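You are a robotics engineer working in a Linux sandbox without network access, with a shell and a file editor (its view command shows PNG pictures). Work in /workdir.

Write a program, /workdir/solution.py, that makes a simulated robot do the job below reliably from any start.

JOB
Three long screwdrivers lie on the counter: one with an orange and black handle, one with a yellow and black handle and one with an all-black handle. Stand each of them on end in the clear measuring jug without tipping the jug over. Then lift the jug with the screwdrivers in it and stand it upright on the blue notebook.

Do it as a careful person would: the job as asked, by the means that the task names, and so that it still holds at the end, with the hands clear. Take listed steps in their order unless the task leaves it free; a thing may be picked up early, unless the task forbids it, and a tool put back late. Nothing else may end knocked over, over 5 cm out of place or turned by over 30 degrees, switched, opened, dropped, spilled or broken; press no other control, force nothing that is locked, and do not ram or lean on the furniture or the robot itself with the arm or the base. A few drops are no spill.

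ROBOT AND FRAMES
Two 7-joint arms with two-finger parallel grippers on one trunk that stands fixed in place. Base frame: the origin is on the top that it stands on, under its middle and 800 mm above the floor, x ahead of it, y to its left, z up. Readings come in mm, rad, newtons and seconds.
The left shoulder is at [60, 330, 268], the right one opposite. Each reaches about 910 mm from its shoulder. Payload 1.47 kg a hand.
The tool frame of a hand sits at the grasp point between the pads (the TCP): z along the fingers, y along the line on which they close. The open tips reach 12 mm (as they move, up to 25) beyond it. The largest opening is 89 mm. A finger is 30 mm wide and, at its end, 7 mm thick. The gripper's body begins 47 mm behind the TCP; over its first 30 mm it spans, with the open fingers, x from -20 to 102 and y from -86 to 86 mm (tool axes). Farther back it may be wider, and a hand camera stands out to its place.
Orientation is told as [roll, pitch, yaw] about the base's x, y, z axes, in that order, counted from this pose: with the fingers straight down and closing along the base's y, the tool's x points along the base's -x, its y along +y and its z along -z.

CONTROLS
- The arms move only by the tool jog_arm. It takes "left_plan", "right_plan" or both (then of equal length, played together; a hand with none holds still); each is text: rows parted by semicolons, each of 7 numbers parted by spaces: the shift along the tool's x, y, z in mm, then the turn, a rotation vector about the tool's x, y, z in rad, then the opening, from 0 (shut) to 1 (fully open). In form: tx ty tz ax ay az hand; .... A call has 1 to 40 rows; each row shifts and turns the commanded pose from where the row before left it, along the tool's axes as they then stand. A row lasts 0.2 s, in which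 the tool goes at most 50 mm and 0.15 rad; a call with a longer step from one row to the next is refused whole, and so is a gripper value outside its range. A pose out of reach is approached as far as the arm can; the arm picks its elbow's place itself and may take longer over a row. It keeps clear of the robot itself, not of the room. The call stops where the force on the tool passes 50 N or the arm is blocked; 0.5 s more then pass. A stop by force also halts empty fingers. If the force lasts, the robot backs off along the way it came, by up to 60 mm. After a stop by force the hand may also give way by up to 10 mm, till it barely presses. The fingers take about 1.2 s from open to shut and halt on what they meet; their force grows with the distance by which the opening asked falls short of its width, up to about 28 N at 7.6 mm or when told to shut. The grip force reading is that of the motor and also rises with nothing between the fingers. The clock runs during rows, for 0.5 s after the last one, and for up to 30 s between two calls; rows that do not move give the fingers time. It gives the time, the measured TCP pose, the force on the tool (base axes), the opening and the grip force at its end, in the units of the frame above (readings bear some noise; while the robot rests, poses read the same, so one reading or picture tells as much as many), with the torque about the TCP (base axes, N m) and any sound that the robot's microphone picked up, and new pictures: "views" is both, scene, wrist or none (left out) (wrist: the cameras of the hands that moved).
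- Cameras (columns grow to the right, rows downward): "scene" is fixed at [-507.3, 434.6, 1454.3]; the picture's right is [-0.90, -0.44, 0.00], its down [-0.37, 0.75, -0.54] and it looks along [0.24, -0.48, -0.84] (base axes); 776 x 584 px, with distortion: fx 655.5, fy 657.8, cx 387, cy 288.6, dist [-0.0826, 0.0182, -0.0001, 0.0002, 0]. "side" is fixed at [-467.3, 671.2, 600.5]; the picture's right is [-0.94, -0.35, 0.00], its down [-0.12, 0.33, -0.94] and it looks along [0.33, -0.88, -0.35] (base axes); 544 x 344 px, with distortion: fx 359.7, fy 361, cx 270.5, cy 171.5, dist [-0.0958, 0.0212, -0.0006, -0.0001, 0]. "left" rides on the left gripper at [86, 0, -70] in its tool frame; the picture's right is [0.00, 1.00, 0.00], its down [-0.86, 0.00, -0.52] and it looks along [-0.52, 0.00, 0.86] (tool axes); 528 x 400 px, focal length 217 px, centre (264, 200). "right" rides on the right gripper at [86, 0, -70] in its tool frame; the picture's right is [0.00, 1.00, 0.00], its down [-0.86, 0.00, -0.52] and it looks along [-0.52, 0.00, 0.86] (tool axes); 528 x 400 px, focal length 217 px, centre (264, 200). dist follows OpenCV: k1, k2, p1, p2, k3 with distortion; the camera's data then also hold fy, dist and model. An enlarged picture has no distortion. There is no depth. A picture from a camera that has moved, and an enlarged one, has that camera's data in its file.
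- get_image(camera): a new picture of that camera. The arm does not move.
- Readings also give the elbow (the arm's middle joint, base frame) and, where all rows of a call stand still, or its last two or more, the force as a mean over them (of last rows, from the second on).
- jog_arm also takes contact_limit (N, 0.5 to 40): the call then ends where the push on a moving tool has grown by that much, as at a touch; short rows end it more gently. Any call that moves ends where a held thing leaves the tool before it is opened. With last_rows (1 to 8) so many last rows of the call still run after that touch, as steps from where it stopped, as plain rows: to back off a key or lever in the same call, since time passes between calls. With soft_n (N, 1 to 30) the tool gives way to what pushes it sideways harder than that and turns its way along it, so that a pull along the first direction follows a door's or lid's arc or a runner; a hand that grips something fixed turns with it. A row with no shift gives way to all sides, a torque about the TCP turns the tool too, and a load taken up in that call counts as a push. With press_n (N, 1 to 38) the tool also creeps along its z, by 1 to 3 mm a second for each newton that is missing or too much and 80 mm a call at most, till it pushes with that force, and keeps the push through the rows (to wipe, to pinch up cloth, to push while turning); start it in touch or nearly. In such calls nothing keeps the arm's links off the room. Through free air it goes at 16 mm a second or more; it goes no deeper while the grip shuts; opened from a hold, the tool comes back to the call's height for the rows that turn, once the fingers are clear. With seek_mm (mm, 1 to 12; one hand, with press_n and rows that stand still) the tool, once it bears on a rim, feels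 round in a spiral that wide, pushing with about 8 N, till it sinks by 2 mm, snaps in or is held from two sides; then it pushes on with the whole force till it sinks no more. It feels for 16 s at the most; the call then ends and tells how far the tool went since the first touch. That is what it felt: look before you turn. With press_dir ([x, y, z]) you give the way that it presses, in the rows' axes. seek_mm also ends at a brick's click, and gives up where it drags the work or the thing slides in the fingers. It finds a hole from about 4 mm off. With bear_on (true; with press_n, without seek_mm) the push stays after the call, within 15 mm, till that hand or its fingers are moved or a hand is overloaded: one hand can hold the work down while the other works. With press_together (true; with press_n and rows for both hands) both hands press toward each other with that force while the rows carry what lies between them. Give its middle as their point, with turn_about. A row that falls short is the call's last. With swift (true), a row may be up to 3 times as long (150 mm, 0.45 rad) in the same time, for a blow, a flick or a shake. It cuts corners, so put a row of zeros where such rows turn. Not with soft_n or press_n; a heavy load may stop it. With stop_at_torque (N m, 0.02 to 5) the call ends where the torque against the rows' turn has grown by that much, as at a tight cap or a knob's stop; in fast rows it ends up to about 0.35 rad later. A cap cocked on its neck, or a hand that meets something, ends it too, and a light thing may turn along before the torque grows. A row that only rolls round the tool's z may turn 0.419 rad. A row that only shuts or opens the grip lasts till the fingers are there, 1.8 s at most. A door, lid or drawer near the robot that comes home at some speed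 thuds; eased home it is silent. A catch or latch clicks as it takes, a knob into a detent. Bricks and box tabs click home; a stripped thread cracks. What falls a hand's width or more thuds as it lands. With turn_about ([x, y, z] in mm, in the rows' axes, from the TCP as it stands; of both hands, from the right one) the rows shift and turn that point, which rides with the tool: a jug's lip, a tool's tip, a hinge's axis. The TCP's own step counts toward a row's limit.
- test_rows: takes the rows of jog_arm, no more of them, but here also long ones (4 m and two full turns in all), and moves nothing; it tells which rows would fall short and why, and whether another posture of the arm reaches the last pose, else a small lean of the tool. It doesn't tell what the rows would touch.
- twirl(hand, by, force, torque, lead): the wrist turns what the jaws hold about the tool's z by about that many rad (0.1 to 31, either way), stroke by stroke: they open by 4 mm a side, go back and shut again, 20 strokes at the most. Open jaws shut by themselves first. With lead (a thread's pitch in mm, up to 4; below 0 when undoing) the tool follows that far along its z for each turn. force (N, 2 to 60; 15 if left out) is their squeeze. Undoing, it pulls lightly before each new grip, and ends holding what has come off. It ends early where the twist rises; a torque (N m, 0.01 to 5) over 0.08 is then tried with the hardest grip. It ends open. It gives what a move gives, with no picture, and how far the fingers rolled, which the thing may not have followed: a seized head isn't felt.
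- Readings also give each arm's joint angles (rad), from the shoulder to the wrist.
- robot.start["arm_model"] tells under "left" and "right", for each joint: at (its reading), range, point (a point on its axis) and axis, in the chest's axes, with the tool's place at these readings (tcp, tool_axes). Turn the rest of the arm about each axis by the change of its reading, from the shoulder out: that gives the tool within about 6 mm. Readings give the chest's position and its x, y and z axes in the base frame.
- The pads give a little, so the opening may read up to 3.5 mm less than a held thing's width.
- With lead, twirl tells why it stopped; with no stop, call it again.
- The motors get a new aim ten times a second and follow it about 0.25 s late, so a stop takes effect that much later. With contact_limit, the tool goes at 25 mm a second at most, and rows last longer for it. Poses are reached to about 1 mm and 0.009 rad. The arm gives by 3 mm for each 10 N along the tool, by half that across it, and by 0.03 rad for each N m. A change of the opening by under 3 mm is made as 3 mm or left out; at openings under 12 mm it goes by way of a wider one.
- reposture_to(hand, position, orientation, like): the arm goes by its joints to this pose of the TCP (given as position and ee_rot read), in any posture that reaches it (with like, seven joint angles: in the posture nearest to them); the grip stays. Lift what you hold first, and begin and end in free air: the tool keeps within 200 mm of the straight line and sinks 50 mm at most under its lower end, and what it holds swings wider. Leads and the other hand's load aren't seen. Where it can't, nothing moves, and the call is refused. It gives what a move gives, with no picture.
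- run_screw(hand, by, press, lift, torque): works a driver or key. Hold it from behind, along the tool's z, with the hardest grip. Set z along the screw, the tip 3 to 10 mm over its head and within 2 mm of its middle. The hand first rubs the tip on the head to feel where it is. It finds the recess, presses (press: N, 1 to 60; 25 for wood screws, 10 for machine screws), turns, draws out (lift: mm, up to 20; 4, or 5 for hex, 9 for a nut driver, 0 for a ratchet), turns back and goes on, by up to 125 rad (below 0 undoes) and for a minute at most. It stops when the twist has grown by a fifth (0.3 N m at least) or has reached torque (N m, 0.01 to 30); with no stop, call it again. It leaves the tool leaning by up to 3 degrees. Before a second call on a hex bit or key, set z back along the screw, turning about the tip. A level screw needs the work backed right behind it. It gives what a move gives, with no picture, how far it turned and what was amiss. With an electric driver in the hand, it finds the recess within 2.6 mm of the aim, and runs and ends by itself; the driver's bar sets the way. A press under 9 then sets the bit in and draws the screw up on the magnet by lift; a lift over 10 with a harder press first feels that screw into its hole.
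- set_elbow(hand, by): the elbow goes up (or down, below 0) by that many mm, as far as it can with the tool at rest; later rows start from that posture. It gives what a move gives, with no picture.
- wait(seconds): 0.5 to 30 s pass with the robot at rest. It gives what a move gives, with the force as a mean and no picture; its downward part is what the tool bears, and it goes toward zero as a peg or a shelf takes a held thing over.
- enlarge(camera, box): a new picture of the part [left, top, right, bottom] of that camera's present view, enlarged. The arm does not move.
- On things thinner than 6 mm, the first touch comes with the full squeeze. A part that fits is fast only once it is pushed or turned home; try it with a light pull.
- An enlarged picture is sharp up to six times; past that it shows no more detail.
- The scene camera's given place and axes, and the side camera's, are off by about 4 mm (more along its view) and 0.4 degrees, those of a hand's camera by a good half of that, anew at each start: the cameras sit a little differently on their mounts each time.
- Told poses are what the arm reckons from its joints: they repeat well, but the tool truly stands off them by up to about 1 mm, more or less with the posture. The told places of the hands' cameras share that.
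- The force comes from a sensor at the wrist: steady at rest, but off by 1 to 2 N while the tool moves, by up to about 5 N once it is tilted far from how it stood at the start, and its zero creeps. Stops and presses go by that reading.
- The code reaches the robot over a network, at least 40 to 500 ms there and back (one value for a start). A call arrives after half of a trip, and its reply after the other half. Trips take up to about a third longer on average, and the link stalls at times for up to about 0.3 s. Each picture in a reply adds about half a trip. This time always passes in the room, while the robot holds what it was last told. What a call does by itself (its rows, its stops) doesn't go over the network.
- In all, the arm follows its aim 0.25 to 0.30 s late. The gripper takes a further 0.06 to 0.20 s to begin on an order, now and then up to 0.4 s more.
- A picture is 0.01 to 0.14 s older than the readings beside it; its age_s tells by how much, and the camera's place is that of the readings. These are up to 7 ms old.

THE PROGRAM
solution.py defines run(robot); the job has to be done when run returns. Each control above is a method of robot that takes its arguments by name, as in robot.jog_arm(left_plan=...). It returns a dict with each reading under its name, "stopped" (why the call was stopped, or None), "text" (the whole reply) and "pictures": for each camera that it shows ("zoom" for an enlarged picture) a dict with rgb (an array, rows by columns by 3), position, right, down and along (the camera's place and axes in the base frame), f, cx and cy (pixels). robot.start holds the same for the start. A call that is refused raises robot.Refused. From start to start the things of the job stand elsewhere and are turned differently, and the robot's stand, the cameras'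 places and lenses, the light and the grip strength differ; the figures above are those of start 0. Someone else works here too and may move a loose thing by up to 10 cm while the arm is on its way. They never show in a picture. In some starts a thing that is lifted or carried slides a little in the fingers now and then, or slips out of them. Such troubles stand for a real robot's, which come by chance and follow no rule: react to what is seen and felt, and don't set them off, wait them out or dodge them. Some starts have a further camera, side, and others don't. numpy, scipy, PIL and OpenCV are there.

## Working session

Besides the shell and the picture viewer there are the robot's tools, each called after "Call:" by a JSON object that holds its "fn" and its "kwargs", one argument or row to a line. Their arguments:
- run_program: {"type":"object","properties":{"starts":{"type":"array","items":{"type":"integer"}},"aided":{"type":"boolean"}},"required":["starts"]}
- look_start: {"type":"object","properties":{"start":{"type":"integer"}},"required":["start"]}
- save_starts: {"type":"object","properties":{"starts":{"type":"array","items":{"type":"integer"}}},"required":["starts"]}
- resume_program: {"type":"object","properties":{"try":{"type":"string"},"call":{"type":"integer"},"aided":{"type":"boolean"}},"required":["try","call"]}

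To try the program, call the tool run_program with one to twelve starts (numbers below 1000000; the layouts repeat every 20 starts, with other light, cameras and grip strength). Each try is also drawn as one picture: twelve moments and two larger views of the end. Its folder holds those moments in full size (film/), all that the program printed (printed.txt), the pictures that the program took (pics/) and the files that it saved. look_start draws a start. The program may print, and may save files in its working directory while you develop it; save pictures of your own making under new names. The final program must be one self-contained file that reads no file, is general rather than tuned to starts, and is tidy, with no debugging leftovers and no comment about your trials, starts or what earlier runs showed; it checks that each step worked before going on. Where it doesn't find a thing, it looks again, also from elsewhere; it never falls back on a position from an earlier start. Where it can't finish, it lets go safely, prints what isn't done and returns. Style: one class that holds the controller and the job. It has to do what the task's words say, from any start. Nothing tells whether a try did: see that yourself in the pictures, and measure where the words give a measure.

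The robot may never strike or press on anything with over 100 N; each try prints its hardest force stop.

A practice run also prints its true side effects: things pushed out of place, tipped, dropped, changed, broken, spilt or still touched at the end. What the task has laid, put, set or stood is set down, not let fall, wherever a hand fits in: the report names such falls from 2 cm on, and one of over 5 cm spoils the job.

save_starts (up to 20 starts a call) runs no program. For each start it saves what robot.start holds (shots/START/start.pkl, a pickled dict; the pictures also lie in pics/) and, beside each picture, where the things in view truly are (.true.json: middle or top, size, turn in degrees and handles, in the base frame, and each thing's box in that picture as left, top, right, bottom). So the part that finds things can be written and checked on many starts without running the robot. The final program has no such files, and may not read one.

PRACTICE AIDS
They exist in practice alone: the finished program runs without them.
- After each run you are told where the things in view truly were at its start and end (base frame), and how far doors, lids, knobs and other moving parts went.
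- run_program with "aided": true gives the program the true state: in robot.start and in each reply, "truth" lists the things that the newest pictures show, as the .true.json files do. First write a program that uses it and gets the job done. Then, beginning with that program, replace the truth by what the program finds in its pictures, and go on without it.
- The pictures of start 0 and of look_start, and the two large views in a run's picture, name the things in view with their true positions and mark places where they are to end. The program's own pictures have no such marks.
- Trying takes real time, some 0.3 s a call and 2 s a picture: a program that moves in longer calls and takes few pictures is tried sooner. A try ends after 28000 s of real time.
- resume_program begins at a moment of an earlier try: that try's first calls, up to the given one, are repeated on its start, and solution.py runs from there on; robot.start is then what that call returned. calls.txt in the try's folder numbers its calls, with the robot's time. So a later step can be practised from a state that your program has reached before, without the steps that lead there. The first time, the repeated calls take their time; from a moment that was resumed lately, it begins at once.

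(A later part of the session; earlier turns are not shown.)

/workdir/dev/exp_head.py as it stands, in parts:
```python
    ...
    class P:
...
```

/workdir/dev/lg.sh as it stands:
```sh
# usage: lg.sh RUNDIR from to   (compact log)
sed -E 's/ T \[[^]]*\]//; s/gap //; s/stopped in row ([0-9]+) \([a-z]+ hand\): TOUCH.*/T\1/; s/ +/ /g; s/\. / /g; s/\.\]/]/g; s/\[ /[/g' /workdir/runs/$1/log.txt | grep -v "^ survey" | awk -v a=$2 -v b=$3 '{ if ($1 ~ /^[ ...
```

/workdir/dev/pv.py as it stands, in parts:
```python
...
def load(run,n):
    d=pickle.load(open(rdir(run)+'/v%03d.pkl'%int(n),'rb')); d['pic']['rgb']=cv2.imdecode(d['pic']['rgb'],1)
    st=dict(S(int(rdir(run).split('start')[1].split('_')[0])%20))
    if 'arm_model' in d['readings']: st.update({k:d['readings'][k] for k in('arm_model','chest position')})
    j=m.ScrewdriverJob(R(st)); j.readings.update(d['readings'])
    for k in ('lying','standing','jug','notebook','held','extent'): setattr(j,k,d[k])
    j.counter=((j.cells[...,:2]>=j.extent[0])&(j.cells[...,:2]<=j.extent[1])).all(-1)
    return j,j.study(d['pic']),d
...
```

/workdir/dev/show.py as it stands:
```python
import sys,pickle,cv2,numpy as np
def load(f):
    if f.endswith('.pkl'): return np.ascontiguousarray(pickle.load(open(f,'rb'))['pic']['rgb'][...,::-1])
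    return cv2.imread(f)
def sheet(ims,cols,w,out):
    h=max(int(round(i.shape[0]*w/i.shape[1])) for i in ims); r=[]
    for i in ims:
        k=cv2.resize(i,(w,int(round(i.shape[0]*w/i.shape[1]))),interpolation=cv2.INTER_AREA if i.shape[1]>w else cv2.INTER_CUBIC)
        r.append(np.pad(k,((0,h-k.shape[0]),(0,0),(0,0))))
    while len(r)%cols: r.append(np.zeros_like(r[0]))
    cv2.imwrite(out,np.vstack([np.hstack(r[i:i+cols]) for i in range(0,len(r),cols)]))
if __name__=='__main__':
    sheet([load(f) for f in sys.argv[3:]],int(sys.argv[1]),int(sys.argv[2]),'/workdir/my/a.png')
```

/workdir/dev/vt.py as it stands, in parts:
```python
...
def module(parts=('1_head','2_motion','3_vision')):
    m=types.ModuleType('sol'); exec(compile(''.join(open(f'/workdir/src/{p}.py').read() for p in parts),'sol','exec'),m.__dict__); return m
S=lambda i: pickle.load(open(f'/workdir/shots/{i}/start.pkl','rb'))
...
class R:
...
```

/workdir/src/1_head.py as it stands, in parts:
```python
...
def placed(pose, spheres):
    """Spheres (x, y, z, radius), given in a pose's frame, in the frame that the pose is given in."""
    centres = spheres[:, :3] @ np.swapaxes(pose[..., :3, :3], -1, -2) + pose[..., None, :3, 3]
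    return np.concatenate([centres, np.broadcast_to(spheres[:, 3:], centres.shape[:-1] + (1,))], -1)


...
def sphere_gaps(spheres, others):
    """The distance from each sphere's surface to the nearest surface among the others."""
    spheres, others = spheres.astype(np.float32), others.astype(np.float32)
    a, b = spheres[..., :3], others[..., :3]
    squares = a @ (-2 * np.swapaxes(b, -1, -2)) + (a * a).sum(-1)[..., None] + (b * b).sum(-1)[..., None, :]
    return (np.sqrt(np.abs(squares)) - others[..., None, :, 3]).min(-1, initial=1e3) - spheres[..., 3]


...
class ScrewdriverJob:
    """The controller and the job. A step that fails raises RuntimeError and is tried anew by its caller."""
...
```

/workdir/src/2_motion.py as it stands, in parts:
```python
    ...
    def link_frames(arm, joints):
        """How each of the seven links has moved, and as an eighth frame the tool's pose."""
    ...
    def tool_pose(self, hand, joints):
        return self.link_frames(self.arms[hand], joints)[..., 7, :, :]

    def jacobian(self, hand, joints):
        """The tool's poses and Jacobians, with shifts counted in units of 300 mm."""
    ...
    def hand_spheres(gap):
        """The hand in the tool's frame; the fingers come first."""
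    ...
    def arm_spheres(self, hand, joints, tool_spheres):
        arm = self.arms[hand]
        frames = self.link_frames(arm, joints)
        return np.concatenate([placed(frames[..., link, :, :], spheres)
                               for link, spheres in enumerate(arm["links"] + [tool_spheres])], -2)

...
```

```bash
cd /workdir && cat > /tmp/an.py <<'EOF'
import sys; sys.path.insert(0,'/workdir/dev')
from vt import *
m=module(('1_head','2_motion','3_vision','4_job'))
from scipy.spatial.transform import Rotation as Rot, Slerp
j=m.ScrewdriverJob(R(S(1))); h='left'; rec=pickle.load(open('/workdir/runs/016_start21/rec.pkl','rb'))
first=j.arms[h]['first']; rows=[]
for a,b,r,st in rec:
    Q=np.linspace(a,b,13); P=j.tool_pose(h,Q); way=P[:,:3,3]
    bow=np.linalg.norm(way-np.linspace(way[0],way[-1],13),axis=1).max()
    rr=Rot.from_matrix(P[:,:3,:3]); sl=Slerp([0,1],rr[[0,-1]])(np.linspace(0,1,13)); od=(rr*sl.inv()).magnitude().max()
    sp=j.arm_spheres(h,Q,j.hand_spheres(89)); own=[m.sphere_gaps(sp[:,first[o]:],sp[:,first[l]:first[hh]]).min() for o,l,hh,_ in m.SELF_MARGINS]
    sv=np.linalg.svd(j.jacobian(h,b[None])[1],compute_uv=False)[0,-1]
    dq=-1 if r is None else np.abs(r-b).max()
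    rows.append((dq,bow,od,sv,*b,*own))
    if st: print('STOP',j.tool_pose(h,r)[:3,3].round(),way[-1].round(),'dq %.2f'%dq)
    elif r is None or dq>.2: print('dq %.2f bow %.0f od %.2f sv %.2f'%(dq,bow,od,sv),b.round(1),None if r is None else (r-b).round(1),np.round(own).astype(int),'step %.1f'%np.abs(b-a).max())
rows=np.array(rows); ok=(rows[:,0]>=0)&(rows[:,0]<=.2); print(len(rows),ok.sum()); print(np.percentile(rows[ok],[0,5,50,95,100],axis=0).round(2))
EOF
python /tmp/an.py
```

```text
dq 3.04 bow 99 od 0.12 sv 0.49 [ 0.1 -0.4 -3.   2.1 -0.3 -1.6 -3. ] [-1.8 -0.   1.8  0.2  3.   2.8  3. ] [200 300 199 186  30] step 1.2
dq -1.00 bow 88 od 0.09 sv 0.27 [-1.8  0.5 -1.4  2.5 -1.3  2.5 -2.2] None [ 37  37  43 103  36] step 1.5
dq 1.07 bow 23 od 0.02 sv 0.30 [-1.8  0.6 -1.6  2.4 -0.6  2.4 -1.8] [-1.  -0.6  1.1 -0.1  0.2  0.3  0.7] [ 37  37  43 103  40] step 0.7
dq -1.00 bow 49 od 0.09 sv 0.27 [-1.8  0.5 -1.4  2.5 -1.3  2.5 -2.2] None [82 82 48 65 32] step 1.1
dq -1.00 bow 11 od 0.02 sv 0.39 [-2.4  0.3 -1.   2.4 -0.8  2.6 -1.6] None [82 82 48 65 32] step 0.5
dq 0.81 bow 53 od 0.09 sv 0.29 [ 0.  -1.  -1.2  1.6 -0.5 -0.2 -2.1] [ 0.  -0.   0.2  0.   0.8 -0.  -0.8] [203 441 235 258  44] step 1.1
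dq 0.68 bow 95 od 0.12 sv 0.35 [ 1.1 -1.2 -1.6  1.8 -0.5 -1.  -1.8] [ 0.1 -0.5  0.5  0.1  0.1  0.2 -0.7] [203 383 221 204  44] step 1.1
dq 3.93 bow 94 od 0.19 sv 0.40 [ 1.4 -1.1 -1.4  2.6 -1.2 -1.5 -2.8] [-1.2  0.4  0.7  0.2  3.5  3.5  3.9] [174 174 148 180  31] step 0.7
dq 0.36 bow 31 od 0.11 sv 0.43 [-0.4 -1.  -0.9  2.3  1.3  1.8  0.6] [-0.4  0.3  0.1 -0.   0.2  0.4 -0.1] [ 81 126  85 228  44] step 1.0
dq 0.32 bow 43 od 0.13 sv 0.30 [-2.4 -0.7  0.5  1.2  3.   0.7  3. ] [ 0.3  0.1  0.  -0.  -0.1 -0.1 -0.3] [201 477 238 260  66] step 1.1
dq 0.25 bow 27 od 0.01 sv 0.47 [-2.4 -1.3  1.3  1.9  2.4  1.1  3. ] [ 0.1  0.3  0.1 -0.  -0.1 -0.2 -0.1] [198 356 183 260  66] step 0.3
dq 3.89 bow 79 od 0.24 sv 0.29 [-2.2  1.2  3.   2.9  2.1  1.7  2.2] [ 3.9 -1.8 -3.6 -0.2 -3.3 -3.3 -3.8] [ 20  64  40 215  65] step 1.3
dq 2.58 bow 59 od 0.07 sv 0.28 [ 2.  -1.1  0.4  2.8 -0.3 -0.8 -1.4] [-1.5  1.9  2.6 -0.1  1.  -0.4 -1.6] [136 139 103 173  19] step 1.1
STOP [-341.  990.  292.] [-323.  973.  227.] dq 0.14
STOP [-417.  908.  328.] [-563.  682.  379.] dq 0.35
dq 0.34 bow 40 od 0.05 sv 0.37 [ 0.7 -1.1  1.3  1.4 -3.   0.7 -0.1] [ 0.1  0.3  0.2  0.  -0.1  0.  -0.3] [197 394 229 260  62] step 0.5
dq 2.67 bow 90 od 0.09 sv 0.28 [-1.7  1.2 -2.1  1.3  3.   0.3 -1.5] [-0.3 -0.8  1.3  0.1 -2.7 -1.   1.4] [203 470 236 260  56] step 0.9
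dq 2.96 bow 70 od 0.15 sv 0.47 [-1.4  0.1 -0.   1.9  0.1 -1.6 -1.8] [ 0.9 -0.6 -0.7  0.3  2.9  3.   2.8] [198 340 204 186  34] step 1.4
dq 0.30 bow 78 od 0.09 sv 0.47 [ 2.1  0.  -2.9  2.   2.   2.1  1.9] [-0.3 -0.   0.3 -0.  -0.   0.   0. ] [200 367 197 163  15] step 1.0
dq -1.00 bow 40 od 0.02 sv 0.32 [ 0.2  0.5 -2.5  2.7 -1.6  1.7  3. ] None [165 180 141 243  65] step 0.6
dq -1.00 bow 10 od 0.01 sv 0.32 [ 0.2  0.5 -2.5  2.7 -1.6  1.7  3. ] None [165 180 141 243  65] step 0.3
dq -1.00 bow 37 od 0.08 sv 0.45 [-3.  -0.9 -0.3  2.   1.5  1.5  1.7] None [203 353 190 261  50] step 0.7
dq 0.62 bow 31 od 0.01 sv 0.46 [-2.2 -1.3  0.7  2.1  1.4  1.4  1.6] [ 0.6  0.5 -0.   0.1 -0.6 -0.6  0.3] [202 329 182 260  54] step 0.5
STOP [-531.  439.  264.] [-461.  171.  240.] dq 1.04
dq 0.72 bow 46 od 0.13 sv 0.48 [-2.3  1.1 -2.   1.7  2.6  1.4  1.4] [ 0.2 -0.7  0.4 -0.1 -0.5 -0.5 -0.4] [203 419 219 260  44] step 1.2
dq 0.51 bow 39 od 0.30 sv 0.54 [ 0.2  1.4 -1.4  2.  -0.3  2.1  1.2] [-0.2 -0.5  0.3 -0.  -0.1  0.2  0.5] [155 155 145 185  43] step 1.2
dq -1.00 bow 62 od 0.12 sv 0.35 [-0.2  0.9 -2.4  1.5  1.9  2.   3. ] None [202 366 228 177  58] step 1.0
dq -1.00 bow 78 od 0.20 sv 0.43 [ 0.2  1.1 -2.   1.7  3.   1.7  3. ] None [203 427 224 234  65] step 1.4
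dq -1.00 bow 24 od 0.05 sv 0.37 [-0.   0.9 -2.2  1.6  2.2  1.9  3. ] None [203 438 226 234  65] step 0.7
dq -1.00 bow 39 od 0.06 sv 0.43 [ 0.2  1.1 -2.   1.7  3.   1.7  3. ] None [203 427 224 261  65] step 1.1
dq 0.24 bow 10 od 0.02 sv 0.38 [ 0.1  0.9 -2.1  1.6  2.4  1.8  2.9] [ 0.2 -0.2  0.1 -0.  -0.2 -0.2 -0.1] [203 443 225 261  66] step 0.6
dq 0.69 bow 13 od 0.01 sv 0.43 [ 0.2  1.1 -2.   1.7  3.   1.7  3. ] [ 0.3 -0.7  0.3 -0.1 -0.7 -0.3 -0.5] [203 427 224 261  65] step 0.8
dq 0.42 bow 57 od 0.09 sv 0.23 [ 1.   1.1 -3.   1.4  2.1  0.4  3. ] [ 0.4 -0.1  0.3 -0.1 -0.2 -0.3 -0.3] [200 463 231 260  66] step 0.7
dq 0.27 bow 37 od 0.02 sv 0.49 [ 1.9 -1.1  0.4  2.2  2.3  2.5  2.7] [ 0.3  0.1 -0.  -0.  -0.3 -0.2 -0.2] [203 299 177 195  40] step 0.6
dq 3.13 bow 88 od 0.10 sv 0.38 [ 2.3 -0.9 -1.3  2.4  1.6  2.6  0.7] [ 0.4  1.7 -0.7 -0.  -3.1 -0.2  2.1] [195 234 158 177  32] step 1.7
dq 0.69 bow 87 od 0.16 sv 0.32 [ 2.7 -1.2 -0.5  1.5  0.1  1.7  1.5] [-0.6  0.5 -0.3 -0.1  0.7  0.3 -0.5] [203 331 197 116  30] step 1.5
dq 0.38 bow 49 od 0.34 sv 0.49 [ 1.8 -1.2 -1.   1.9  0.2  2.1  0.8] [-0.3  0.4 -0.1 -0.   0.1  0.1 -0.4] [180 180 178 220  44] step 1.3
dq -1.00 bow 26 od 0.01 sv 0.22 [ 0.   1.  -1.7  1.1 -2.   1.6 -0.3] None [203 521 257 260  63] step 0.5
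dq -1.00 bow 11 od 0.01 sv 0.22 [ 0.1  0.9 -1.8  1.1 -1.9  1.7 -0.2] None [203 521 257 261  63] step 0.3
STOP [-507.  487.  271.] [-497.  483.  241.] dq 0.05
STOP [-469.  579.  286.] [-279.  769.  403.] dq 0.70
dq 0.40 bow 97 od 0.08 sv 0.35 [ 1.2  0.  -0.4  2.4 -1.6  0.8 -3. ] [-0.4  0.   0.4  0.  -0.   0.   0. ] [200 270 180 260  51] step 1.4
dq 0.22 bow 24 od 0.10 sv 0.41 [ 3.  -0.5 -3.   1.5  0.6  2.3 -3. ] [-0.2 -0.   0.2  0.  -0.  -0.   0.1] [194 194 185 176  52] step 0.8
dq 0.26 bow 43 od 0.06 sv 0.32 [ 0.4 -1.  -1.3  1.3 -2.2  1.4 -1.3] [-0.   0.2 -0.3 -0.   0.3 -0.2  0.1] [203 477 249 260  44] step 0.8
dq 2.05 bow 57 od 0.31 sv 0.31 [ 1.6 -1.2  0.4  1.2 -0.5  2.4  1.2] [-1.9  0.9 -1.7 -0.2  1.4  0.5 -2.1] [203 270 174 109  30] step 1.3
dq -1.00 bow 98 od 0.32 sv 0.17 [-1.6 -0.3 -1.7  2.1  2.4  2.8  0.2] None [203 324 185  95  11] step 1.5
dq -1.00 bow 18 od 0.07 sv 0.18 [-1.  -0.3 -1.5  1.6  1.7  2.8 -0.3] None [203 324 193  95  11] step 0.7
dq -1.00 bow 7 od 0.03 sv 0.17 [-0.8 -0.3 -1.4  1.4  1.4  2.8 -0.5] None [203 324 193  95  13] step 0.5
dq -1.00 bow 2 od 0.01 sv 0.16 [-0.6 -0.3 -1.4  1.3  1.2  2.9 -0.6] None [203 324 193  95  15] step 0.3
dq -1.00 bow 89 od 0.28 sv 0.17 [-1.6 -0.3 -1.7  2.1  2.4  2.8  0.2] None [203 327 185 117  14] step 1.4
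dq -1.00 bow 17 od 0.07 sv 0.20 [-1.  -0.3 -1.5  1.7  1.7  2.8 -0.3] None [203 327 206 117  14] step 0.7
dq -1.00 bow 7 od 0.03 sv 0.20 [-0.8 -0.3 -1.4  1.5  1.5  2.8 -0.4] None [203 327 206 117  16] step 0.5
dq -1.00 bow 68 od 0.19 sv 0.17 [-1.6 -0.3 -1.7  2.1  2.4  2.8  0.2] None [203 329 185 143  15] step 1.1
dq -1.00 bow 14 od 0.04 sv 0.20 [-1.2 -0.3 -1.5  1.7  1.9  2.8 -0.2] None [203 339 213 143  15] step 0.6
dq -1.00 bow 6 od 0.02 sv 0.20 [-1.  -0.3 -1.5  1.6  1.7  2.8 -0.3] None [203 339 217 143  16] step 0.4
dq -1.00 bow 52 od 0.14 sv 0.17 [-1.6 -0.3 -1.7  2.1  2.4  2.8  0.2] None [203 329 185 170  18] step 1.0
dq -1.00 bow 11 od 0.03 sv 0.21 [-1.2 -0.4 -1.5  1.8  2.   2.8 -0.1] None [203 352 207 170  19] step 0.5
dq -1.00 bow 4 od 0.01 sv 0.22 [-1.1 -0.4 -1.5  1.7  1.8  2.8 -0.2] None [203 352 214 170  20] step 0.3
dq -1.00 bow 39 od 0.10 sv 0.17 [-1.6 -0.3 -1.7  2.1  2.4  2.8  0.2] None [203 329 185 180  18] step 0.8
dq -1.00 bow 9 od 0.03 sv 0.22 [-1.3 -0.4 -1.5  1.9  2.   2.7 -0.1] None [203 365 203 180  22] step 0.4
dq -1.00 bow 22 od 0.06 sv 0.17 [-1.6 -0.3 -1.7  2.1  2.4  2.8  0.2] None [203 329 185 183  18] step 0.6
dq -1.00 bow 63 od 0.16 sv 0.19 [-0.7 -0.4 -1.4  1.4  1.7  1.9  0.5] None [203 405 232 146  20] step 0.8
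STOP [-338.  680.  260.] [ 90. 845. 176.] dq 1.15
dq 0.24 bow 50 od 0.02 sv 0.17 [ 0.4 -1.1 -0.8  1.3  1.1 -0.7 -2.6] [-0.2  0.2 -0.2  0.1  0.1  0.2  0.2] [203 382 205 217  46] step 0.5
dq 2.90 bow 46 od 0.12 sv 0.38 [ 1.2  0.1 -0.5  1.8 -0.3 -1.6 -3. ] [ 0.5 -0.7 -0.2  0.3  2.9  2.8  2.8] [203 352 220 186  30] step 1.5
dq 3.14 bow 54 od 0.10 sv 0.15 [ 1.8 -0.3 -1.5  2.1  0.3 -1.1  1. ] [-1.6 -0.   1.3 -0.  -3.1  1.8 -2.9] [203 332 194 200  44] step 1.3
dq 3.36 bow 70 od 0.19 sv 0.20 [-1.3  0.5  1.7  1.8 -1.5 -0.8  2. ] [ 2.1 -1.  -2.2  0.3  3.4  1.7 -3. ] [197 346 219 192  44] step 1.2
dq 3.87 bow 98 od 0.37 sv 0.20 [ 0.8 -1.2 -0.4  1.1  3.  -0.7  1.6] [-2.3  0.8  0.1  0.8 -0.7  2.3 -3.9] [203 332 216 202  44] step 2.2
dq 0.63 bow 77 od 0.12 sv 0.27 [0.8 0.9 2.6 1.2 2.3 2.4 0.9] [-0.4 -0.1 -0.1  0.   0.6  0.2  0.3] [197 368 204 233  38] step 0.7
dq -1.00 bow 23 od 0.06 sv 0.25 [0.2 0.9 2.  1.2 2.9 2.  0.7] None [196 486 246 210  32] step 0.5
dq 3.92 bow 9 od 0.03 sv 0.25 [0.3 0.9 2.2 1.2 2.9 2.2 0.9] [-1.1 -1.3 -0.9 -0.1 -3.9 -0.9  0.5] [196 487 246 210  32] step 0.4
dq -1.00 bow 81 od 0.12 sv 0.22 [-0.2  0.6  1.4  1.2  1.6  1.4  0.7] None [198 490 242 260  44] step 1.3
dq -1.00 bow 36 od 0.04 sv 0.18 [-0.3  0.4  1.4  1.2  1.2  1.4  0.8] None [198 491 243 260  44] step 0.9
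dq -1.00 bow 58 od 0.09 sv 0.24 [-0.2  0.7  1.4  1.2  1.9  1.4  0.6] None [198 490 242 260  44] step 1.1
dq -1.00 bow 25 od 0.03 sv 0.21 [-0.3  0.6  1.4  1.2  1.5  1.4  0.7] None [198 491 242 260  44] step 0.7
dq -1.00 bow 41 od 0.06 sv 0.25 [-0.1  0.8  1.4  1.2  2.1  1.4  0.5] None [198 489 242 260  44] step 0.8
dq -1.00 bow 18 od 0.02 sv 0.23 [-0.2  0.7  1.4  1.2  1.8  1.4  0.6] None [198 490 242 260  44] step 0.6
dq -1.00 bow 28 od 0.04 sv 0.26 [-0.1  0.9  1.4  1.2  2.3  1.4  0.5] None [198 489 242 260  45] step 0.7
dq -1.00 bow 12 od 0.02 sv 0.25 [-0.2  0.8  1.4  1.2  2.   1.4  0.5] None [198 490 242 260  45] step 0.4
330 253
[[  0.     0.58   0.     0.02  -2.95  -1.27  -2.96   1.    -2.95  -1.56  -2.96  20.84  52.27  39.43  64.68  10.57]
 [  0.01   5.97   0.01   0.11  -2.62  -1.    -2.95   1.1   -2.95  -1.18  -2.92 107.29 135.92  80.89 141.55  24.27]
 [  0.05  40.06   0.06   0.27  -0.12  -0.11  -1.09   1.65   0.84   1.1    0.11 201.64 344.77 210.93 242.86  52.26]
 [  0.14  82.22   0.23   0.47   1.89   0.9    2.41   2.57   2.95   2.69   2.95 203.02 489.69 250.64 260.49  75.21]
 [  0.2   98.88   0.39   0.56   2.95   1.4    2.95   3.06   2.95   2.87   3.01 203.03 520.57 257.61 260.72  79.66]]
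```

```bash
cd /workdir && cat > /tmp/an2.py <<'EOF'
import sys; sys.path.insert(0,'/workdir/dev')
from vt import *
m=module(('1_head','2_motion','3_vision','4_job'))
from scipy.spatial.transform import Rotation as Rot, Slerp
j=m.ScrewdriverJob(R(S(1))); h='left'; arm=j.arms[h]; rec=pickle.load(open('/workdir/runs/016_start21/rec.pkl','rb'))
el=lambda q: m.placed(j.link_frames(arm,q)[...,3,:,:],np.c_[arm['points'][3:4],[0]])[...,0,:3]
rows=[]
for a,b,r,st in rec:
    if st: continue
    lim=np.abs(b[[0,2,4,6]]).max()>2.75 or b[5]<-1.3 or b[5]>2.45
    Q=np.linspace(a,b,13); P=j.tool_pose(h,Q); way=P[:,:3,3]; bow=np.linalg.norm(way-np.linspace(way[0],way[-1],13),axis=1).max()
    tilt=np.arccos(-P[:,2,2]); 
    dq=-1 if r is None else np.abs(r-b).max()
    rows.append((dq,lim,abs(b[1]),el(b)[2],el(a)[2],-1 if r is None else el(r)[2],bow,way[-1,2],(tilt.max()-max(tilt[0],tilt[-1])),np.linalg.norm(el(b)-el(a))))
    if not lim and (dq<0 or dq>.2): print('dq %.2f'%dq,b.round(1),'elbow',el(a).round(),el(b).round(),None if r is None else el(r).round(),'tcp',way[-1].round(),'bow %.0f tilt+ %.2f'%(bow,rows[-1][8]))
r=np.array(rows); r=r[r[:,1]==0]; bad=(r[:,0]<0)|(r[:,0]>.2)
for lo,hi in ((0,350),(350,400),(400,430),(430,460),(460,500),(500,600)):
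    k=(r[:,3]>=lo)&(r[:,3]<hi); print('elbow',lo,hi,k.sum(),bad[k].sum())
for lo,hi in ((0,20),(20,40),(40,60),(60,80),(80,100)):
    k=(r[:,6]>=lo)&(r[:,6]<hi)&(r[:,3]>430); print('bow',lo,hi,k.sum(),bad[k].sum())
EOF
python /tmp/an2.py
```

```text
dq 1.07 [-1.8  0.6 -1.6  2.4 -0.6  2.4 -1.8] elbow [-30. 460. 520.] [-32. 461. 519.] [ 12. 313. 561.] tcp [-17. 238. 392.] bow 23 tilt+ 0.00
dq 0.81 [ 0.  -1.  -1.2  1.6 -0.5 -0.2 -2.1] elbow [-67. 192. 499.] [-174.  387.  443.] [-175.  387.  441.] tcp [-168.  908.  742.] bow 53 tilt+ 0.00
dq 0.68 [ 1.1 -1.2 -1.6  1.8 -0.5 -1.  -1.8] elbow [-175.  387.  441.] [-12. 598. 375.] [  1. 621. 253.] tcp [347. 915. 560.] bow 95 tilt+ 0.00
dq 0.36 [-0.4 -1.  -0.9  2.3  1.3  1.8  0.6] elbow [-99. 397. 510.] [-161.  273.  459.] [-75. 245. 519.] tcp [190. 495. 623.] bow 31 tilt+ 0.00
dq 2.58 [ 2.  -1.1  0.4  2.8 -0.3 -0.8 -1.4] elbow [111. 457. 532.] [145. 556. 442.] [201. 243. 515.] tcp [-265.  249.  640.] bow 59 tilt+ 0.00
dq 0.62 [-2.2 -1.3  0.7  2.1  1.4  1.4  1.6] elbow [241. 190. 458.] [252. 144. 398.] [104. 152. 502.] tcp [462. 603. 513.] bow 31 tilt+ 0.00
dq 0.72 [-2.3  1.1 -2.   1.7  2.6  1.4  1.4] elbow [-134.  360.  492.] [-147.  489.  412.] [-45. 404. 537.] tcp [-615.  251.  586.] bow 46 tilt+ 0.00
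dq 0.51 [ 0.2  1.4 -1.4  2.  -0.3  2.1  1.2] elbow [302. 319. 440.] [353. 333. 317.] [296. 388. 439.] tcp [119. 554. 293.] bow 39 tilt+ 0.00
dq 0.69 [ 2.7 -1.2 -0.5  1.5  0.1  1.7  1.5] elbow [324. 428. 364.] [305. 411. 416.] [177. 458. 510.] tcp [149. 132. 709.] bow 87 tilt+ 0.00
dq 0.38 [ 1.8 -1.2 -1.   1.9  0.2  2.1  0.8] elbow [-51. 427. 527.] [165. 575. 400.] [101. 530. 484.] tcp [233. 257. 458.] bow 49 tilt+ 0.00
dq -1.00 [ 0.   1.  -1.7  1.1 -2.   1.6 -0.3] elbow [266. 318. 482.] [297. 379. 441.] None tcp [460. 612. 853.] bow 26 tilt+ 0.00
dq -1.00 [ 0.1  0.9 -1.8  1.1 -1.9  1.7 -0.2] elbow [266. 318. 482.] [289. 358. 456.] None tcp [388. 527. 889.] bow 11 tilt+ 0.00
dq 0.26 [ 0.4 -1.  -1.3  1.3 -2.2  1.4 -1.3] elbow [-39. 555. 436.] [-150.  464.  431.] [-126.  450.  467.] tcp [-321.  970.  536.] bow 43 tilt+ 0.00
dq 2.05 [ 1.6 -1.2  0.4  1.2 -0.5  2.4  1.2] elbow [-38. 342. 549.] [ 38. 591. 410.] [-32. 351. 550.] tcp [ 43. 463. 648.] bow 57 tilt+ 0.00
dq -1.00 [-0.7 -0.4 -1.4  1.4  1.7  1.9  0.5] elbow [-79. 206. 500.] [-60. 296. 538.] None tcp [-75. 636. 798.] bow 63 tilt+ 0.00
dq 0.24 [ 0.4 -1.1 -0.8  1.3  1.1 -0.7 -2.6] elbow [-74. 444. 508.] [-155.  469.  420.] [-151.  434.  451.] tcp [-166.  957.  657.] bow 50 tilt+ 0.03
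dq 3.14 [ 1.8 -0.3 -1.5  2.1  0.3 -1.1  1. ] elbow [118. 366. 558.] [130. 392. 550.] [ 19. 350. 562.] tcp [620. 329. 638.] bow 54 tilt+ 0.00
dq 3.36 [-1.3  0.5  1.7  1.8 -1.5 -0.8  2. ] elbow [159. 379. 544.] [144. 462. 521.] [ 11. 416. 549.] tcp [509. 121. 646.] bow 70 tilt+ 0.00
dq 0.63 [0.8 0.9 2.6 1.2 2.3 2.4 0.9] elbow [ 79. 303. 564.] [172. 172. 494.] [188. 232. 518.] tcp [309. 168. 820.] bow 77 tilt+ 0.00
dq -1.00 [-0.2  0.6  1.4  1.2  1.6  1.4  0.7] elbow [112. 301. 559.] [242. 322. 503.] None tcp [367. -83. 807.] bow 81 tilt+ 0.00
dq -1.00 [-0.3  0.4  1.4  1.2  1.2  1.4  0.8] elbow [112. 301. 559.] [199. 324. 531.] None tcp [ 319. -126.  737.] bow 36 tilt+ 0.00
dq -1.00 [-0.2  0.7  1.4  1.2  1.9  1.4  0.6] elbow [162. 317. 547.] [264. 316. 484.] None tcp [428. -55. 824.] bow 58 tilt+ 0.00
dq -1.00 [-0.3  0.6  1.4  1.2  1.5  1.4  0.7] elbow [162. 317. 547.] [232. 322. 511.] None tcp [349. -95. 796.] bow 25 tilt+ 0.00
dq -1.00 [-0.1  0.8  1.4  1.2  2.1  1.4  0.5] elbow [204. 323. 528.] [280. 310. 467.] None tcp [491. -34. 817.] bow 41 tilt+ 0.00
dq -1.00 [-0.2  0.7  1.4  1.2  1.8  1.4  0.6] elbow [204. 323. 528.] [257. 318. 491.] None tcp [408. -63. 822.] bow 18 tilt+ 0.00
dq -1.00 [-0.1  0.9  1.4  1.2  2.3  1.4  0.5] elbow [236. 322. 507.] [292. 304. 452.] None tcp [545. -22. 797.] bow 28 tilt+ 0.00
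dq -1.00 [-0.2  0.8  1.4  1.2  2.   1.4  0.5] elbow [236. 322. 507.] [275. 312. 473.] None tcp [471. -39. 822.] bow 12 tilt+ 0.00
elbow 0 350 1 1
elbow 350 400 3 2
elbow 400 430 9 5
elbow 430 460 13 7
elbow 460 500 26 5
elbow 500 600 85 7
bow 0 20 17 3
bow 20 40 46 6
bow 40 60 32 6
bow 60 80 18 3
bow 80 100 11 1
```

```bash
cd /workdir; bash dev/lg.sh 013_start27 70 100 140; echo; bash dev/lg.sh 013_start26 74 96 140
```

```text
71 rep l pick_up/stride [307 494 198] 88.8 F [0.1, -0.4, 0.0] dq 0.02 
72 rep l pick_up/stride [282 488 118] 88.8 F [0.8, -0.9, -0.1] dq 0.01 
73 jog l pick_up/set_opening [282 488 118] 61.6 F [0.7, -0.8, 0.0] rows 1 lim None 
 lying 74 fine_aim 0.83 [yellow grip [1 -3 -0] tip [4 -1 -0] ] change [-2 2 0]
75 jog l pick_up/glide [280 487 82] 61.6 F [0.5, -0.9, -0.1] rows 3 lim None 
76 jog l pick_up/glide [280 487 33] 61.6 F [0.2, -1.0, 0.2] rows 13 lim 5 
77 jog l pick_up/set_opening [280 487 33] 33.6 F [0.4, -1.0, 0.1] rows 1 lim None 
78 jog l pick_up/glide [279 487 118] 33.6 F [0.2, -1.0, -1.0] rows 8 lim None 
 held 79 0.79 flip +1 slant 62 tip change 11 along -5
 plan bring_over_jug 40 [1.9, 1.9, 2.0]
80 rep l bring_over_jug/stride [297 518 146] 0.0 F [-1.2, 1.7, -2.0] dq 0.44 STOP stopped (left hand): the held thing left the tool; the com
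SETBACK RuntimeError('stopped (left hand): the held thing left the tool; the commanded pose is now the measured one')
TASK handle_driver yellow 80
81 jog l let_go/set_opening [296 517 146] 59.6 F [-0.2, -0.5, -0.1] rows 1 lim None 
82 jog l take_hand/set_opening [296 517 146] 88.3 F [-0.2, -0.6, -0.1] rows 1 lim None 
 plan look_at 40 [0.5, 0.8, 0.8]
83 rep l look_at/stride [454 326 311] 88.3 F [0.3, -0.2, -0.5] dq 0.05 
 jug 86 inspect_jug 0.66 [0 0] [jug [0 0] yaw 0 z 0/0 tilt 0]
 standing 86 0.16 [yellow grip [-241 119 -152] tip [-182 -25 12] ] side 63 lean 4 tip [31 29]
 standing 86 0.62 [black grip [-1 -4 6] tip [-4 1 5] ] side 64 lean 20 tip [-3 -1]
 jug 87 jug_in_scene 0.57 [-6 -10] [jug [6 10] yaw 3 z 0/0 tilt 0]
 in jug ['black']
 plan look_at 40 [0.8, 0.8, 0.8]
88 rep l look_at/stride [273 507 257] 88.3 F [0.1, -0.6, 0.1] dq 0.01 
 plan pick_up 40 [0.6, 0.9, 0.9]
91 rep l pick_up/stride [291 493 116] 88.3 F [0.4, -0.4, 0.0] dq 0.02 
92 jog l pick_up/set_opening [291 493 116] 62.3 F [0.1, -0.5, 0.1] rows 1 lim None 
 lying 93 fine_aim 0.89 [yellow grip [1 -3 -0] tip [1 -3 -0] ] change [1 -0 0]
94 jog l pick_up/glide [290 493 83] 62.3 F [0.1, -0.6, -0.1] rows 3 lim None 
95 jog l pick_up/glide [292 493 31] 62.3 F [0.2, -0.6, 0.4] rows 13 lim 5 
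96 jog l pick_up/set_opening [293 494 31] 34.0 F [0.4, -0.9, 0.2] rows 1 lim None 
97 jog l pick_up/glide [290 493 108] 0.0 F [0.1, -0.8, 0.1] rows 8 lim None STOP stopped in row 8 (left hand): the held thing left the tool;
98 jog l let_go/set_opening [290 493 108] 59.6 F [0.0, -0.5, 0.2] rows 1 lim None 
SETBACK RuntimeError('the yellow screwdriver has slipped out')
TASK handle_driver orange 98
99 jog l take_hand/set_opening [290 493 108] 88.8 F [0.1, -0.6, 0.1] rows 1 lim None 
 plan look_at 40 [0.6, 0.7, 0.8]
100 rep l look_at/stride [284 118 257] 88.8 F [0.2, -0.2, 0.2] dq 0.00 
 plan pick_up 40 [1.4, 1.4, 1.7]

74 rep l park/stride [-13 287 486] 60.1 F [0.1, 1.0, 1.8] dq 0.01 
75 rep l park/stride [-240 331 398] 60.1 F [-0.1, 0.2, -0.1] dq 0.02 
 plan look_at 40 [1.4, 1.5, 1.5]
76 rep r look_at/stride [39 -185 500] 88.9 F [0.3, -0.2, 0.5] dq 0.09 
77 rep r look_at/stride [206 -50 269] 88.9 F [0.3, -0.2, 0.7] dq 0.01 
78 rep r look_at/stride [333 -136 209] 88.9 F [0.1, 0.3, 0.0] dq 0.18 
79 rep r look_at/stride [422 -284 257] 88.9 F [0.0, -0.2, 0.3] dq 0.14 
 plan pick_up 22 [3.8, 4.1, 4.2]
82 rep r pick_up/stride [415 -318 212] 88.9 F [0.0, -0.2, 0.3] dq 0.11 
83 rep r pick_up/stride [402 -350 170] 88.9 F [-0.1, -0.4, 0.3] dq 0.11 
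84 rep r pick_up/stride [378 -374 121] 88.9 F [-0.2, -0.5, 0.3] dq 0.12 
85 jog r pick_up/set_opening [379 -374 121] 47.9 F [-0.3, -0.3, 0.3] rows 1 lim None 
 lying 86 fine_aim 0.68 [orange grip [-2 4 0] tip [-2 4 -2] ] change [2 -5 0]
87 jog r pick_up/glide [379 -375 88] 47.9 F [-0.1, -0.8, 0.3] rows 3 lim None 
88 jog r pick_up/glide [380 -374 38] 47.9 F [0.0, -0.7, 0.2] rows 13 lim 5 
89 jog r pick_up/set_opening [380 -374 37] 33.5 F [-0.2, -0.5, 0.5] rows 1 lim None 
90 jog r pick_up/glide [378 -375 119] 0.0 F [-0.3, -0.2, 0.2] rows 8 lim None STOP stopped in row 8 (right hand): the held thing left the to
91 jog r let_go/set_opening [378 -375 119] 59.8 F [-0.1, -0.4, 0.3] rows 1 lim None 
SETBACK RuntimeError('the orange screwdriver has slipped out')
TASK handle_driver orange 91
 plan park 40 [1.3, 1.3, 1.3]
92 rep r park/stride [357 -604 338] 59.8 F [-0.3, -0.4, 0.1] dq 0.05 
93 rep r park/stride [193 -657 373] 59.8 F [-0.2, -0.3, 0.1] dq 0.05 
94 rep r park/stride [60 -630 398] 59.8 F [0.1, -0.4, 0.3] dq 0.04 
95 jog l take_hand/set_opening [-240 330 398] 88.9 F [-0.2, 0.3, -0.1] rows 1 lim None 
 plan look_at 26 [0.9, 1.0, 1.0]
96 rep l look_at/stride [-42 181 679] 88.9 F [-0.1, -0.7, 0.9] dq 0.96 
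```

```bash
cd /workdir && grep -h "held \|SETBACK" runs/013_*/log.txt | sed -E 's/ +held //; s/flip //; s/slant //; s/tip change /d/; s/ along / a/; s/RuntimeError//' | cut -c1-60 | tr '\n' '|'
```

```text
21 0.79 +1 105 d9 a-3|24 0.72 +1 102 d0 a0|50 0.58 +1 72 d3 a-3|53 1.00 +1 72 d3 a-3|79 0.61 +1 81 d23 a-2|83 0.90 +1 75 d8 a-0|17 0.21 +1 42 d86 a-23|18 0.20 +1 42 d85 a-24|SETBACK ('the black screwdriver has to be taken anew')|44 1.01 +1 90 d9 a-5|51 0.94 +1 88 d1 a-0|77 0.70 +1 62 d25 a-3|80 0.89 +1 54 d2 a2|SETBACK ('the jug has moved')|91 0.68 +1 54 d8 a-3|94 0.68 +1 56 d16 a3|96 0.82 +1 51 d1 a-0|122 0.76 +1 72 d2 a1|125 0.94 +1 71 d1 a1|20 0.75 +1 62 d14 a-2|23 1.02 +1 59 d1 a1|49 0.66 +1 90 d27 a-8|60 0.51 +1 83 d5 a-2|88 0.85 +1 90 d15 a-7|91 1.00 +1 88 d2 a-0|20 0.88 +1 105 d8 a3|24 0.78 +1 102 d1 a-0|50 0.70 +1 62 d9 a-2|53 0.73 +1 59 d20 a-1|55 0.73 +1 53 d4 a0|90 jog r pick_up/glide [ 378. -375.  119.] gap 0.0 F [-0.3, |SETBACK ('the orange screwdriver has slipped out')|115 0.56 +1 120 d9 a3|116 0.56 +1 120 d9 a3|SETBACK ('the orange screwdriver has to be taken anew')|149 0.91 +1 90 d3 a-2|152 0.96 +1 89 d10 a-1|154 0.97 +1 86 d0 a0|19 0.36 +1 120 d83 a1|20 0.39 +1 120 d84 a-5|SETBACK ('the yellow screwdriver has to be taken anew')|46 0.53 +1 72 d9 a-5|50 0.81 +1 72 d15 a-6|52 0.84 +1 68 d7 a0|79 0.79 +1 62 d11 a-5|80 rep l bring_over_jug/stride [297. 518. 146.] gap 0.0 F [-|SETBACK ('stopped (left hand): thething left the tool; the c|97 jog l pick_up/glide [290. 493. 108.] gap 0.0 F [0.1, -0.8|SETBACK ('the yellow screwdriver has slipped out')|110 0.62 +1 62 d7 a-3|112 0.90 +1 60 d2 a2|138 0.86 +1 72 d4 a-4|143 1.11 +1 72 d0 a-0|SETBACK ('stopped (left hand): the arm was blocked (upper ar|SETBACK ('stopped (left hand): the arm was blocked (upper ar|23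 0.82 +1 72 d5 a-2|26 1.10 +1 70 d3 a1|55 0.66 +1 62 d4 a3|62 0.87 +1 62 d3 a0|88 0.73 +1 105 d5 a-1|91 0.86 +1 104 d3 a-0|
```

```bash
cd /workdir && bash dev/lg.sh 013_start23 78 104 150 | grep -v "plan\|rep l"; grep -h "standing\|notebook" runs/013_*/log.txt | grep -v survey | awk '{printf "%s%s ", substr($1,1,1), $3}'; echo; grep -h "   jug" runs/013_*/log.txt | awk '{a[$3]=a[$3]" "$4} END{for(k in a) print k, a[k]}'
```

```text
 held 80 0.89 flip +1 slant 54 tip change 2 along 2
 jug 81 jug_in_scene 0.26 [10 1] [jug [289 514] yaw 138 z 0/0 tilt 0]
SETBACK RuntimeError('the jug has moved')
TASK handle_driver black 81
 jug 89 inspect_jug 0.81 [3 -2] [jug [-2 3] yaw 0 z 0/0 tilt 0]
 standing 89 0.76 [yellow grip [-2 0 1] tip [-12 6 -1] ] side 109 lean 16 tip [15 20]
 jug 90 jug_in_scene 0.50 [-16 13] [jug [13 -10] yaw 0 z 0/0 tilt 0]
 in jug ['yellow']
 held 91 0.68 flip +1 slant 54 tip change 8 along -3
 held 94 0.68 flip +1 slant 56 tip change 16 along 3
 held 96 0.82 flip +1 slant 51 tip change 1 along -0
 jug 97 jug_in_scene 0.44 [-16 13] [jug [13 -10] yaw 0 z 0/0 tilt 0]
98 jog l stand_in_jug/glide [527 363 237] 32.7 F [-0.5, -0.1, -0.9] rows 26 lim 4 
99 wait [-0.2, 0.1, -0.9] [-0.03, 0.0, 0.0] [-0.2, -0.1, 0.0] [0.03, -0.05, 0.0]
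100 jog l lower/glide [527 362 205] 32.7 F [-0.6, 0.2, 0.4] rows 30 lim 1.5 STOP T20
101 wait [-0.7, 0.4, 0.6] [-0.06, -0.04, -0.08] [-0.2, -0.2, 0.0] [0.04, -0.03, -0.01]
 jug 102 jug_in_scene 0.38 [-16 13] [jug [13 -10] yaw 0 z 0/0 tilt 0]
103 jog l let_go/set_opening [527 363 205] 60.0 F [-0.6, 0.3, 0.4] rows 1 lim None 
104 jog l stand_in_jug/glide [480 330 307] 60.0 F [-0.3, 0.0, 0.0] rows 14 lim None 
s0.66 s0.75 s0.65 s0.75 s0.65 s0.48 s0.82 s0.67 s0.53 n0.50 n0.67 s0.85 s0.67 s0.59 s0.66 s0.76 s0.68 s0.61 s0.59 s0.66 s0.64 s0.64 s0.60 s0.65 n0.67 s0.50 s0.59 s0.73 s0.64 s0.59 s0.54 s0.56 s0.63 s0.43 s0.82 s0.64 s0.48 n0.53 n0.66 s0.85 s0.70 s0.34 s0.37 s0.65 s0.68 s0.56 s0.22 s0.66 s0.58 s0.54 s0.70 s0.58 s0.50 s0.68 s0.54 n0.65 s0.37 s0.63 s0.31 s0.18 s0.17 s0.21 s0.64 s0.16 s0.62 s0.56 s0.57 s0.58 s0.69 s0.49 s0.55 s0.66 s0.56 n0.69 s0.55 s0.81 s0.63 s0.59 s0.56 s0.44 s0.52 s0.63 s0.43 s0.52 s0.57 s0.47 n0.74 s0.51 s0.62 s0.50 
inspect_jug  0.80 0.74 0.60 0.53 0.56 0.50 0.83 0.83 0.82 0.81 0.67 0.63 0.58 0.60 0.51 0.50 0.46 0.41 0.38 0.38 0.31 0.31 0.77 0.69 0.67 0.68 0.59 0.57 0.54 0.49 0.46 0.68 0.72 0.66 0.66 0.61 0.46 0.47 0.43 0.81 0.70 0.65 0.51 0.57 0.48
jug_in_scene  0.60 0.60 0.43 0.56 0.49 0.35 0.47 0.49 0.36 0.41 0.13 0.24 0.39 0.62 0.61 0.16 0.27 0.17 0.26 0.50 0.44 0.38 0.29 0.37 0.31 0.10 0.18 0.14 0.46 0.66 0.65 0.35 0.50 0.56 0.22 0.48 0.56 0.18 0.48 0.46 0.50 0.13 0.65 0.50 0.29 0.62 0.63 0.55 0.60 0.61 0.62 0.39 0.38 0.52 0.28 0.62 0.60 0.59 0.40 0.57 0.57 0.58 0.25 0.55 0.57 0.43 0.49 0.48 0.35 0.34 0.64 0.58 0.35 0.69 0.68 0.46 0.62 0.62 0.36 0.50 0.52 0.30
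check_jug_in_place  0.25 0.31 0.23 0.35 0.30 0.36
```

```bash
cd /workdir && sed -E 's/ +/ /g; s/\. / /g; s/\.\]/]/g; s/\[ /[/g' runs/013_start23/log.txt | awk '{ if ($1 ~ /^[0-9]+$/) n=$1; if (n>=58 && n<=88) print }' | grep -v "jog\|wait" | sed -E 's/ gap.*dq/ dq/; s/\[(orange|yellow|black) grip \[[^]]*\] tip \[[^]]*\] (old)?\]//g' | cut -c1-170; python dev/pv.py 13.23 n 2>&1 | tail -1; sed -n 1,40p dev/pv.py
```

```text
 plan look_at 40 [0.5, 0.6, 0.6]
60 rep l look_at/stride [467 454 311] dq 0.02 
 survey 62 ['jug', 'notebook', 'orange']   [jug [-2 3] yaw 0 z 0/0 tilt 0] nb [-5 2] [745, 885]
 jug 63 inspect_jug 0.82 [-2 3] [jug [0 0] yaw 0 z 0/0 tilt 0]
 standing 63 0.66  side 105 lean 16 tip [13 16]
 jug 64 jug_in_scene 0.17 [-6 14] [jug [6 -14] yaw 87 z 0/0 tilt 0]
 in jug ['yellow']
TASK handle_driver black 64
 plan look_at 40 [0.4, 0.6, 0.6]
66 rep l look_at/stride [419 485 277] dq 0.05 
67 rep l look_at/stride [377 524 257] dq 0.07 
 survey 69 ['black', 'notebook', 'orange']   [jug [294 522] yaw 0 z 0/0 tilt 0] nb [5 4] [745, 885]
 plan pick_up 40 [0.4, 0.6, 0.7]
70 rep l pick_up/stride [380 552 117] dq 0.08 
 lying 72 fine_aim 0.89  change [-2 -1 0]
 held 77 0.70 flip +1 slant 62 tip change 25 along -3
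 plan bring_over_jug 40 [3.3, 3.4, 3.4]
78 rep l bring_over_jug/stride [446 208 257] dq 0.04 
79 rep l bring_over_jug/stride [230 -126 436] dq 0.03 
 held 80 0.89 flip +1 slant 54 tip change 2 along 2
 jug 81 jug_in_scene 0.26 [10 1] [jug [289 514] yaw 138 z 0/0 tilt 0]
SETBACK RuntimeError('the jug has moved')
TASK handle_driver black 81
 plan look_at 38 [0.6, 0.8, 0.9]
82 rep l look_at/stride [46 -12 346] dq 0.07 
83 rep l look_at/stride [194 -61 322] dq 0.15 
 survey 85 ['jug', 'notebook', 'orange']  [jug [1 1] yaw 9 z 0/0 tilt 0] nb [8 2] [745, 885]
 plan look_at 40 [0.7, 0.7, 0.8]
86 rep l look_at/stride [453 381 322] dq 0.05 
 survey 88 ['jug']  [jug [1 1] yaw 9 z 0/0 tilt 0] nb [8 2] [745, 885]
 jug 89 inspect_jug 0.81 [3 -2] [jug [-2 3] yaw 0 z 0/0 tilt 0]
 standing 89 0.76  side 109 lean 16 tip [15 20]
 jug 90 jug_in_scene 0.50 [-16 13] [jug [13 -10] yaw 0 z 0/0 tilt 0]
 in jug ['yellow']
 held 91 0.68 flip +1 slant 54 tip change 8 along -3
 plan bring_over_jug 40 [1.5, 1.5, 1.6]
ValueError: invalid literal for int() with base 10: 'n'
import sys,glob; sys.path.insert(0,'/workdir/dev')
from vt import *
m=module(('1_head','2_motion','3_vision','4_job'))
def rdir(run):
    r,_,k=str(run).partition('.')
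    return glob.glob('/workdir/runs/%03d_start%s'%(int(r),k or '*'))[0]
def load(run,n):
    d=pickle.load(open(rdir(run)+'/v%03d.pkl'%int(n),'rb')); d['pic']['rgb']=cv2.imdecode(d['pic']['rgb'],1)
    st=dict(S(int(rdir(run).split('start')[1].split('_')[0])%20))
    if 'arm_model' in d['readings']: st.update({k:d['readings'][k] for k in('arm_model','chest position')})
    j=m.ScrewdriverJob(R(st)); j.readings.update(d['readings'])
    for k in ('lying','standing','jug','notebook','held','extent'): setattr(j,k,d[k])
    j.counter=((j.cells[...,:2]>=j.extent[0])&(j.cells[...,:2]<=j.extent[1])).all(-1)
    return j,j.study(d['pic']),d
def draw(j,v,im,n,dr,col=(0,255,0)):
    L=m.DRIVERS[n]['length']; b,a=dr; ac=m.unit(np.cross(a,v['position']-b)); s=np.array(m.HANDLE_PROFILE[0]+[106,L]); r=np.array(m.HANDLE_PROFILE[1]+[3,3])
    P=np.vstack([b+s[:,None]*a+r[:,None]*ac,(b+s[:,None]*a-r[:,None]*ac)[::-1]]); cv2.polylines(im,[np.clip(j.project(v,P),-3000,3000).round().astype(np.int32)],True,col,1)
def drawjug(j,v,im,jug,col=(255,255,0)):
    a=np.linspace(-np.pi,np.pi,61); r=59+11.8*np.exp(-(a/.3)**2); P=m.heading(a+jug[2]+np.pi)*r[:,None]+[jug[0],jug[1],jug[3]+145]
    for p in j.project(v,P)[::2]: cv2.circle(im,tuple(np.clip(p,-99,9999).round().astype(int).tolist()),1,col,-1)
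if __name__=='__main__':
    ims=[]; run=sys.argv[1]
    for n in sys.argv[2:]:
        if ':' in n: run,n=n.split(':')
        j,v,d=load(run,n.rstrip('p')); im=paint(v) if n.endswith('p') else np.ascontiguousarray(v['rgb'][...,::-1]); txt=''
        if 'inspect_jug' in d['why'] and j.jug is not None:
            sc,jug=j.spot_jug(v,j.jug,25,1.); drawjug(j,v,im,jug); txt+='J%.2f'%sc; j.jug=jug
            for nm in j.standing:
                sc,dr=j.find_standing(v,nm); draw(j,v,im,nm,dr); txt+=' %s%.2f'%(nm[0],sc)
        else:
            for nm,dr in {**j.lying,**j.standing}.items(): draw(j,v,im,nm,dr)
            if j.jug is not None: drawjug(j,v,im,j.jug)
        if j.held: draw(j,v,im,j.held[1],m.carried(j.pose(j.held[0]),j.held[2]),(255,0,255))
        cv2.putText(im,'%s:%s %s'%(run,n,txt),(4,16),0,.55,(255,255,255),2); ims.append(im)
    sheet(ims,min(4,len(ims)),480 if len(ims)>3 else 600,'/workdir/my/a.png')
```

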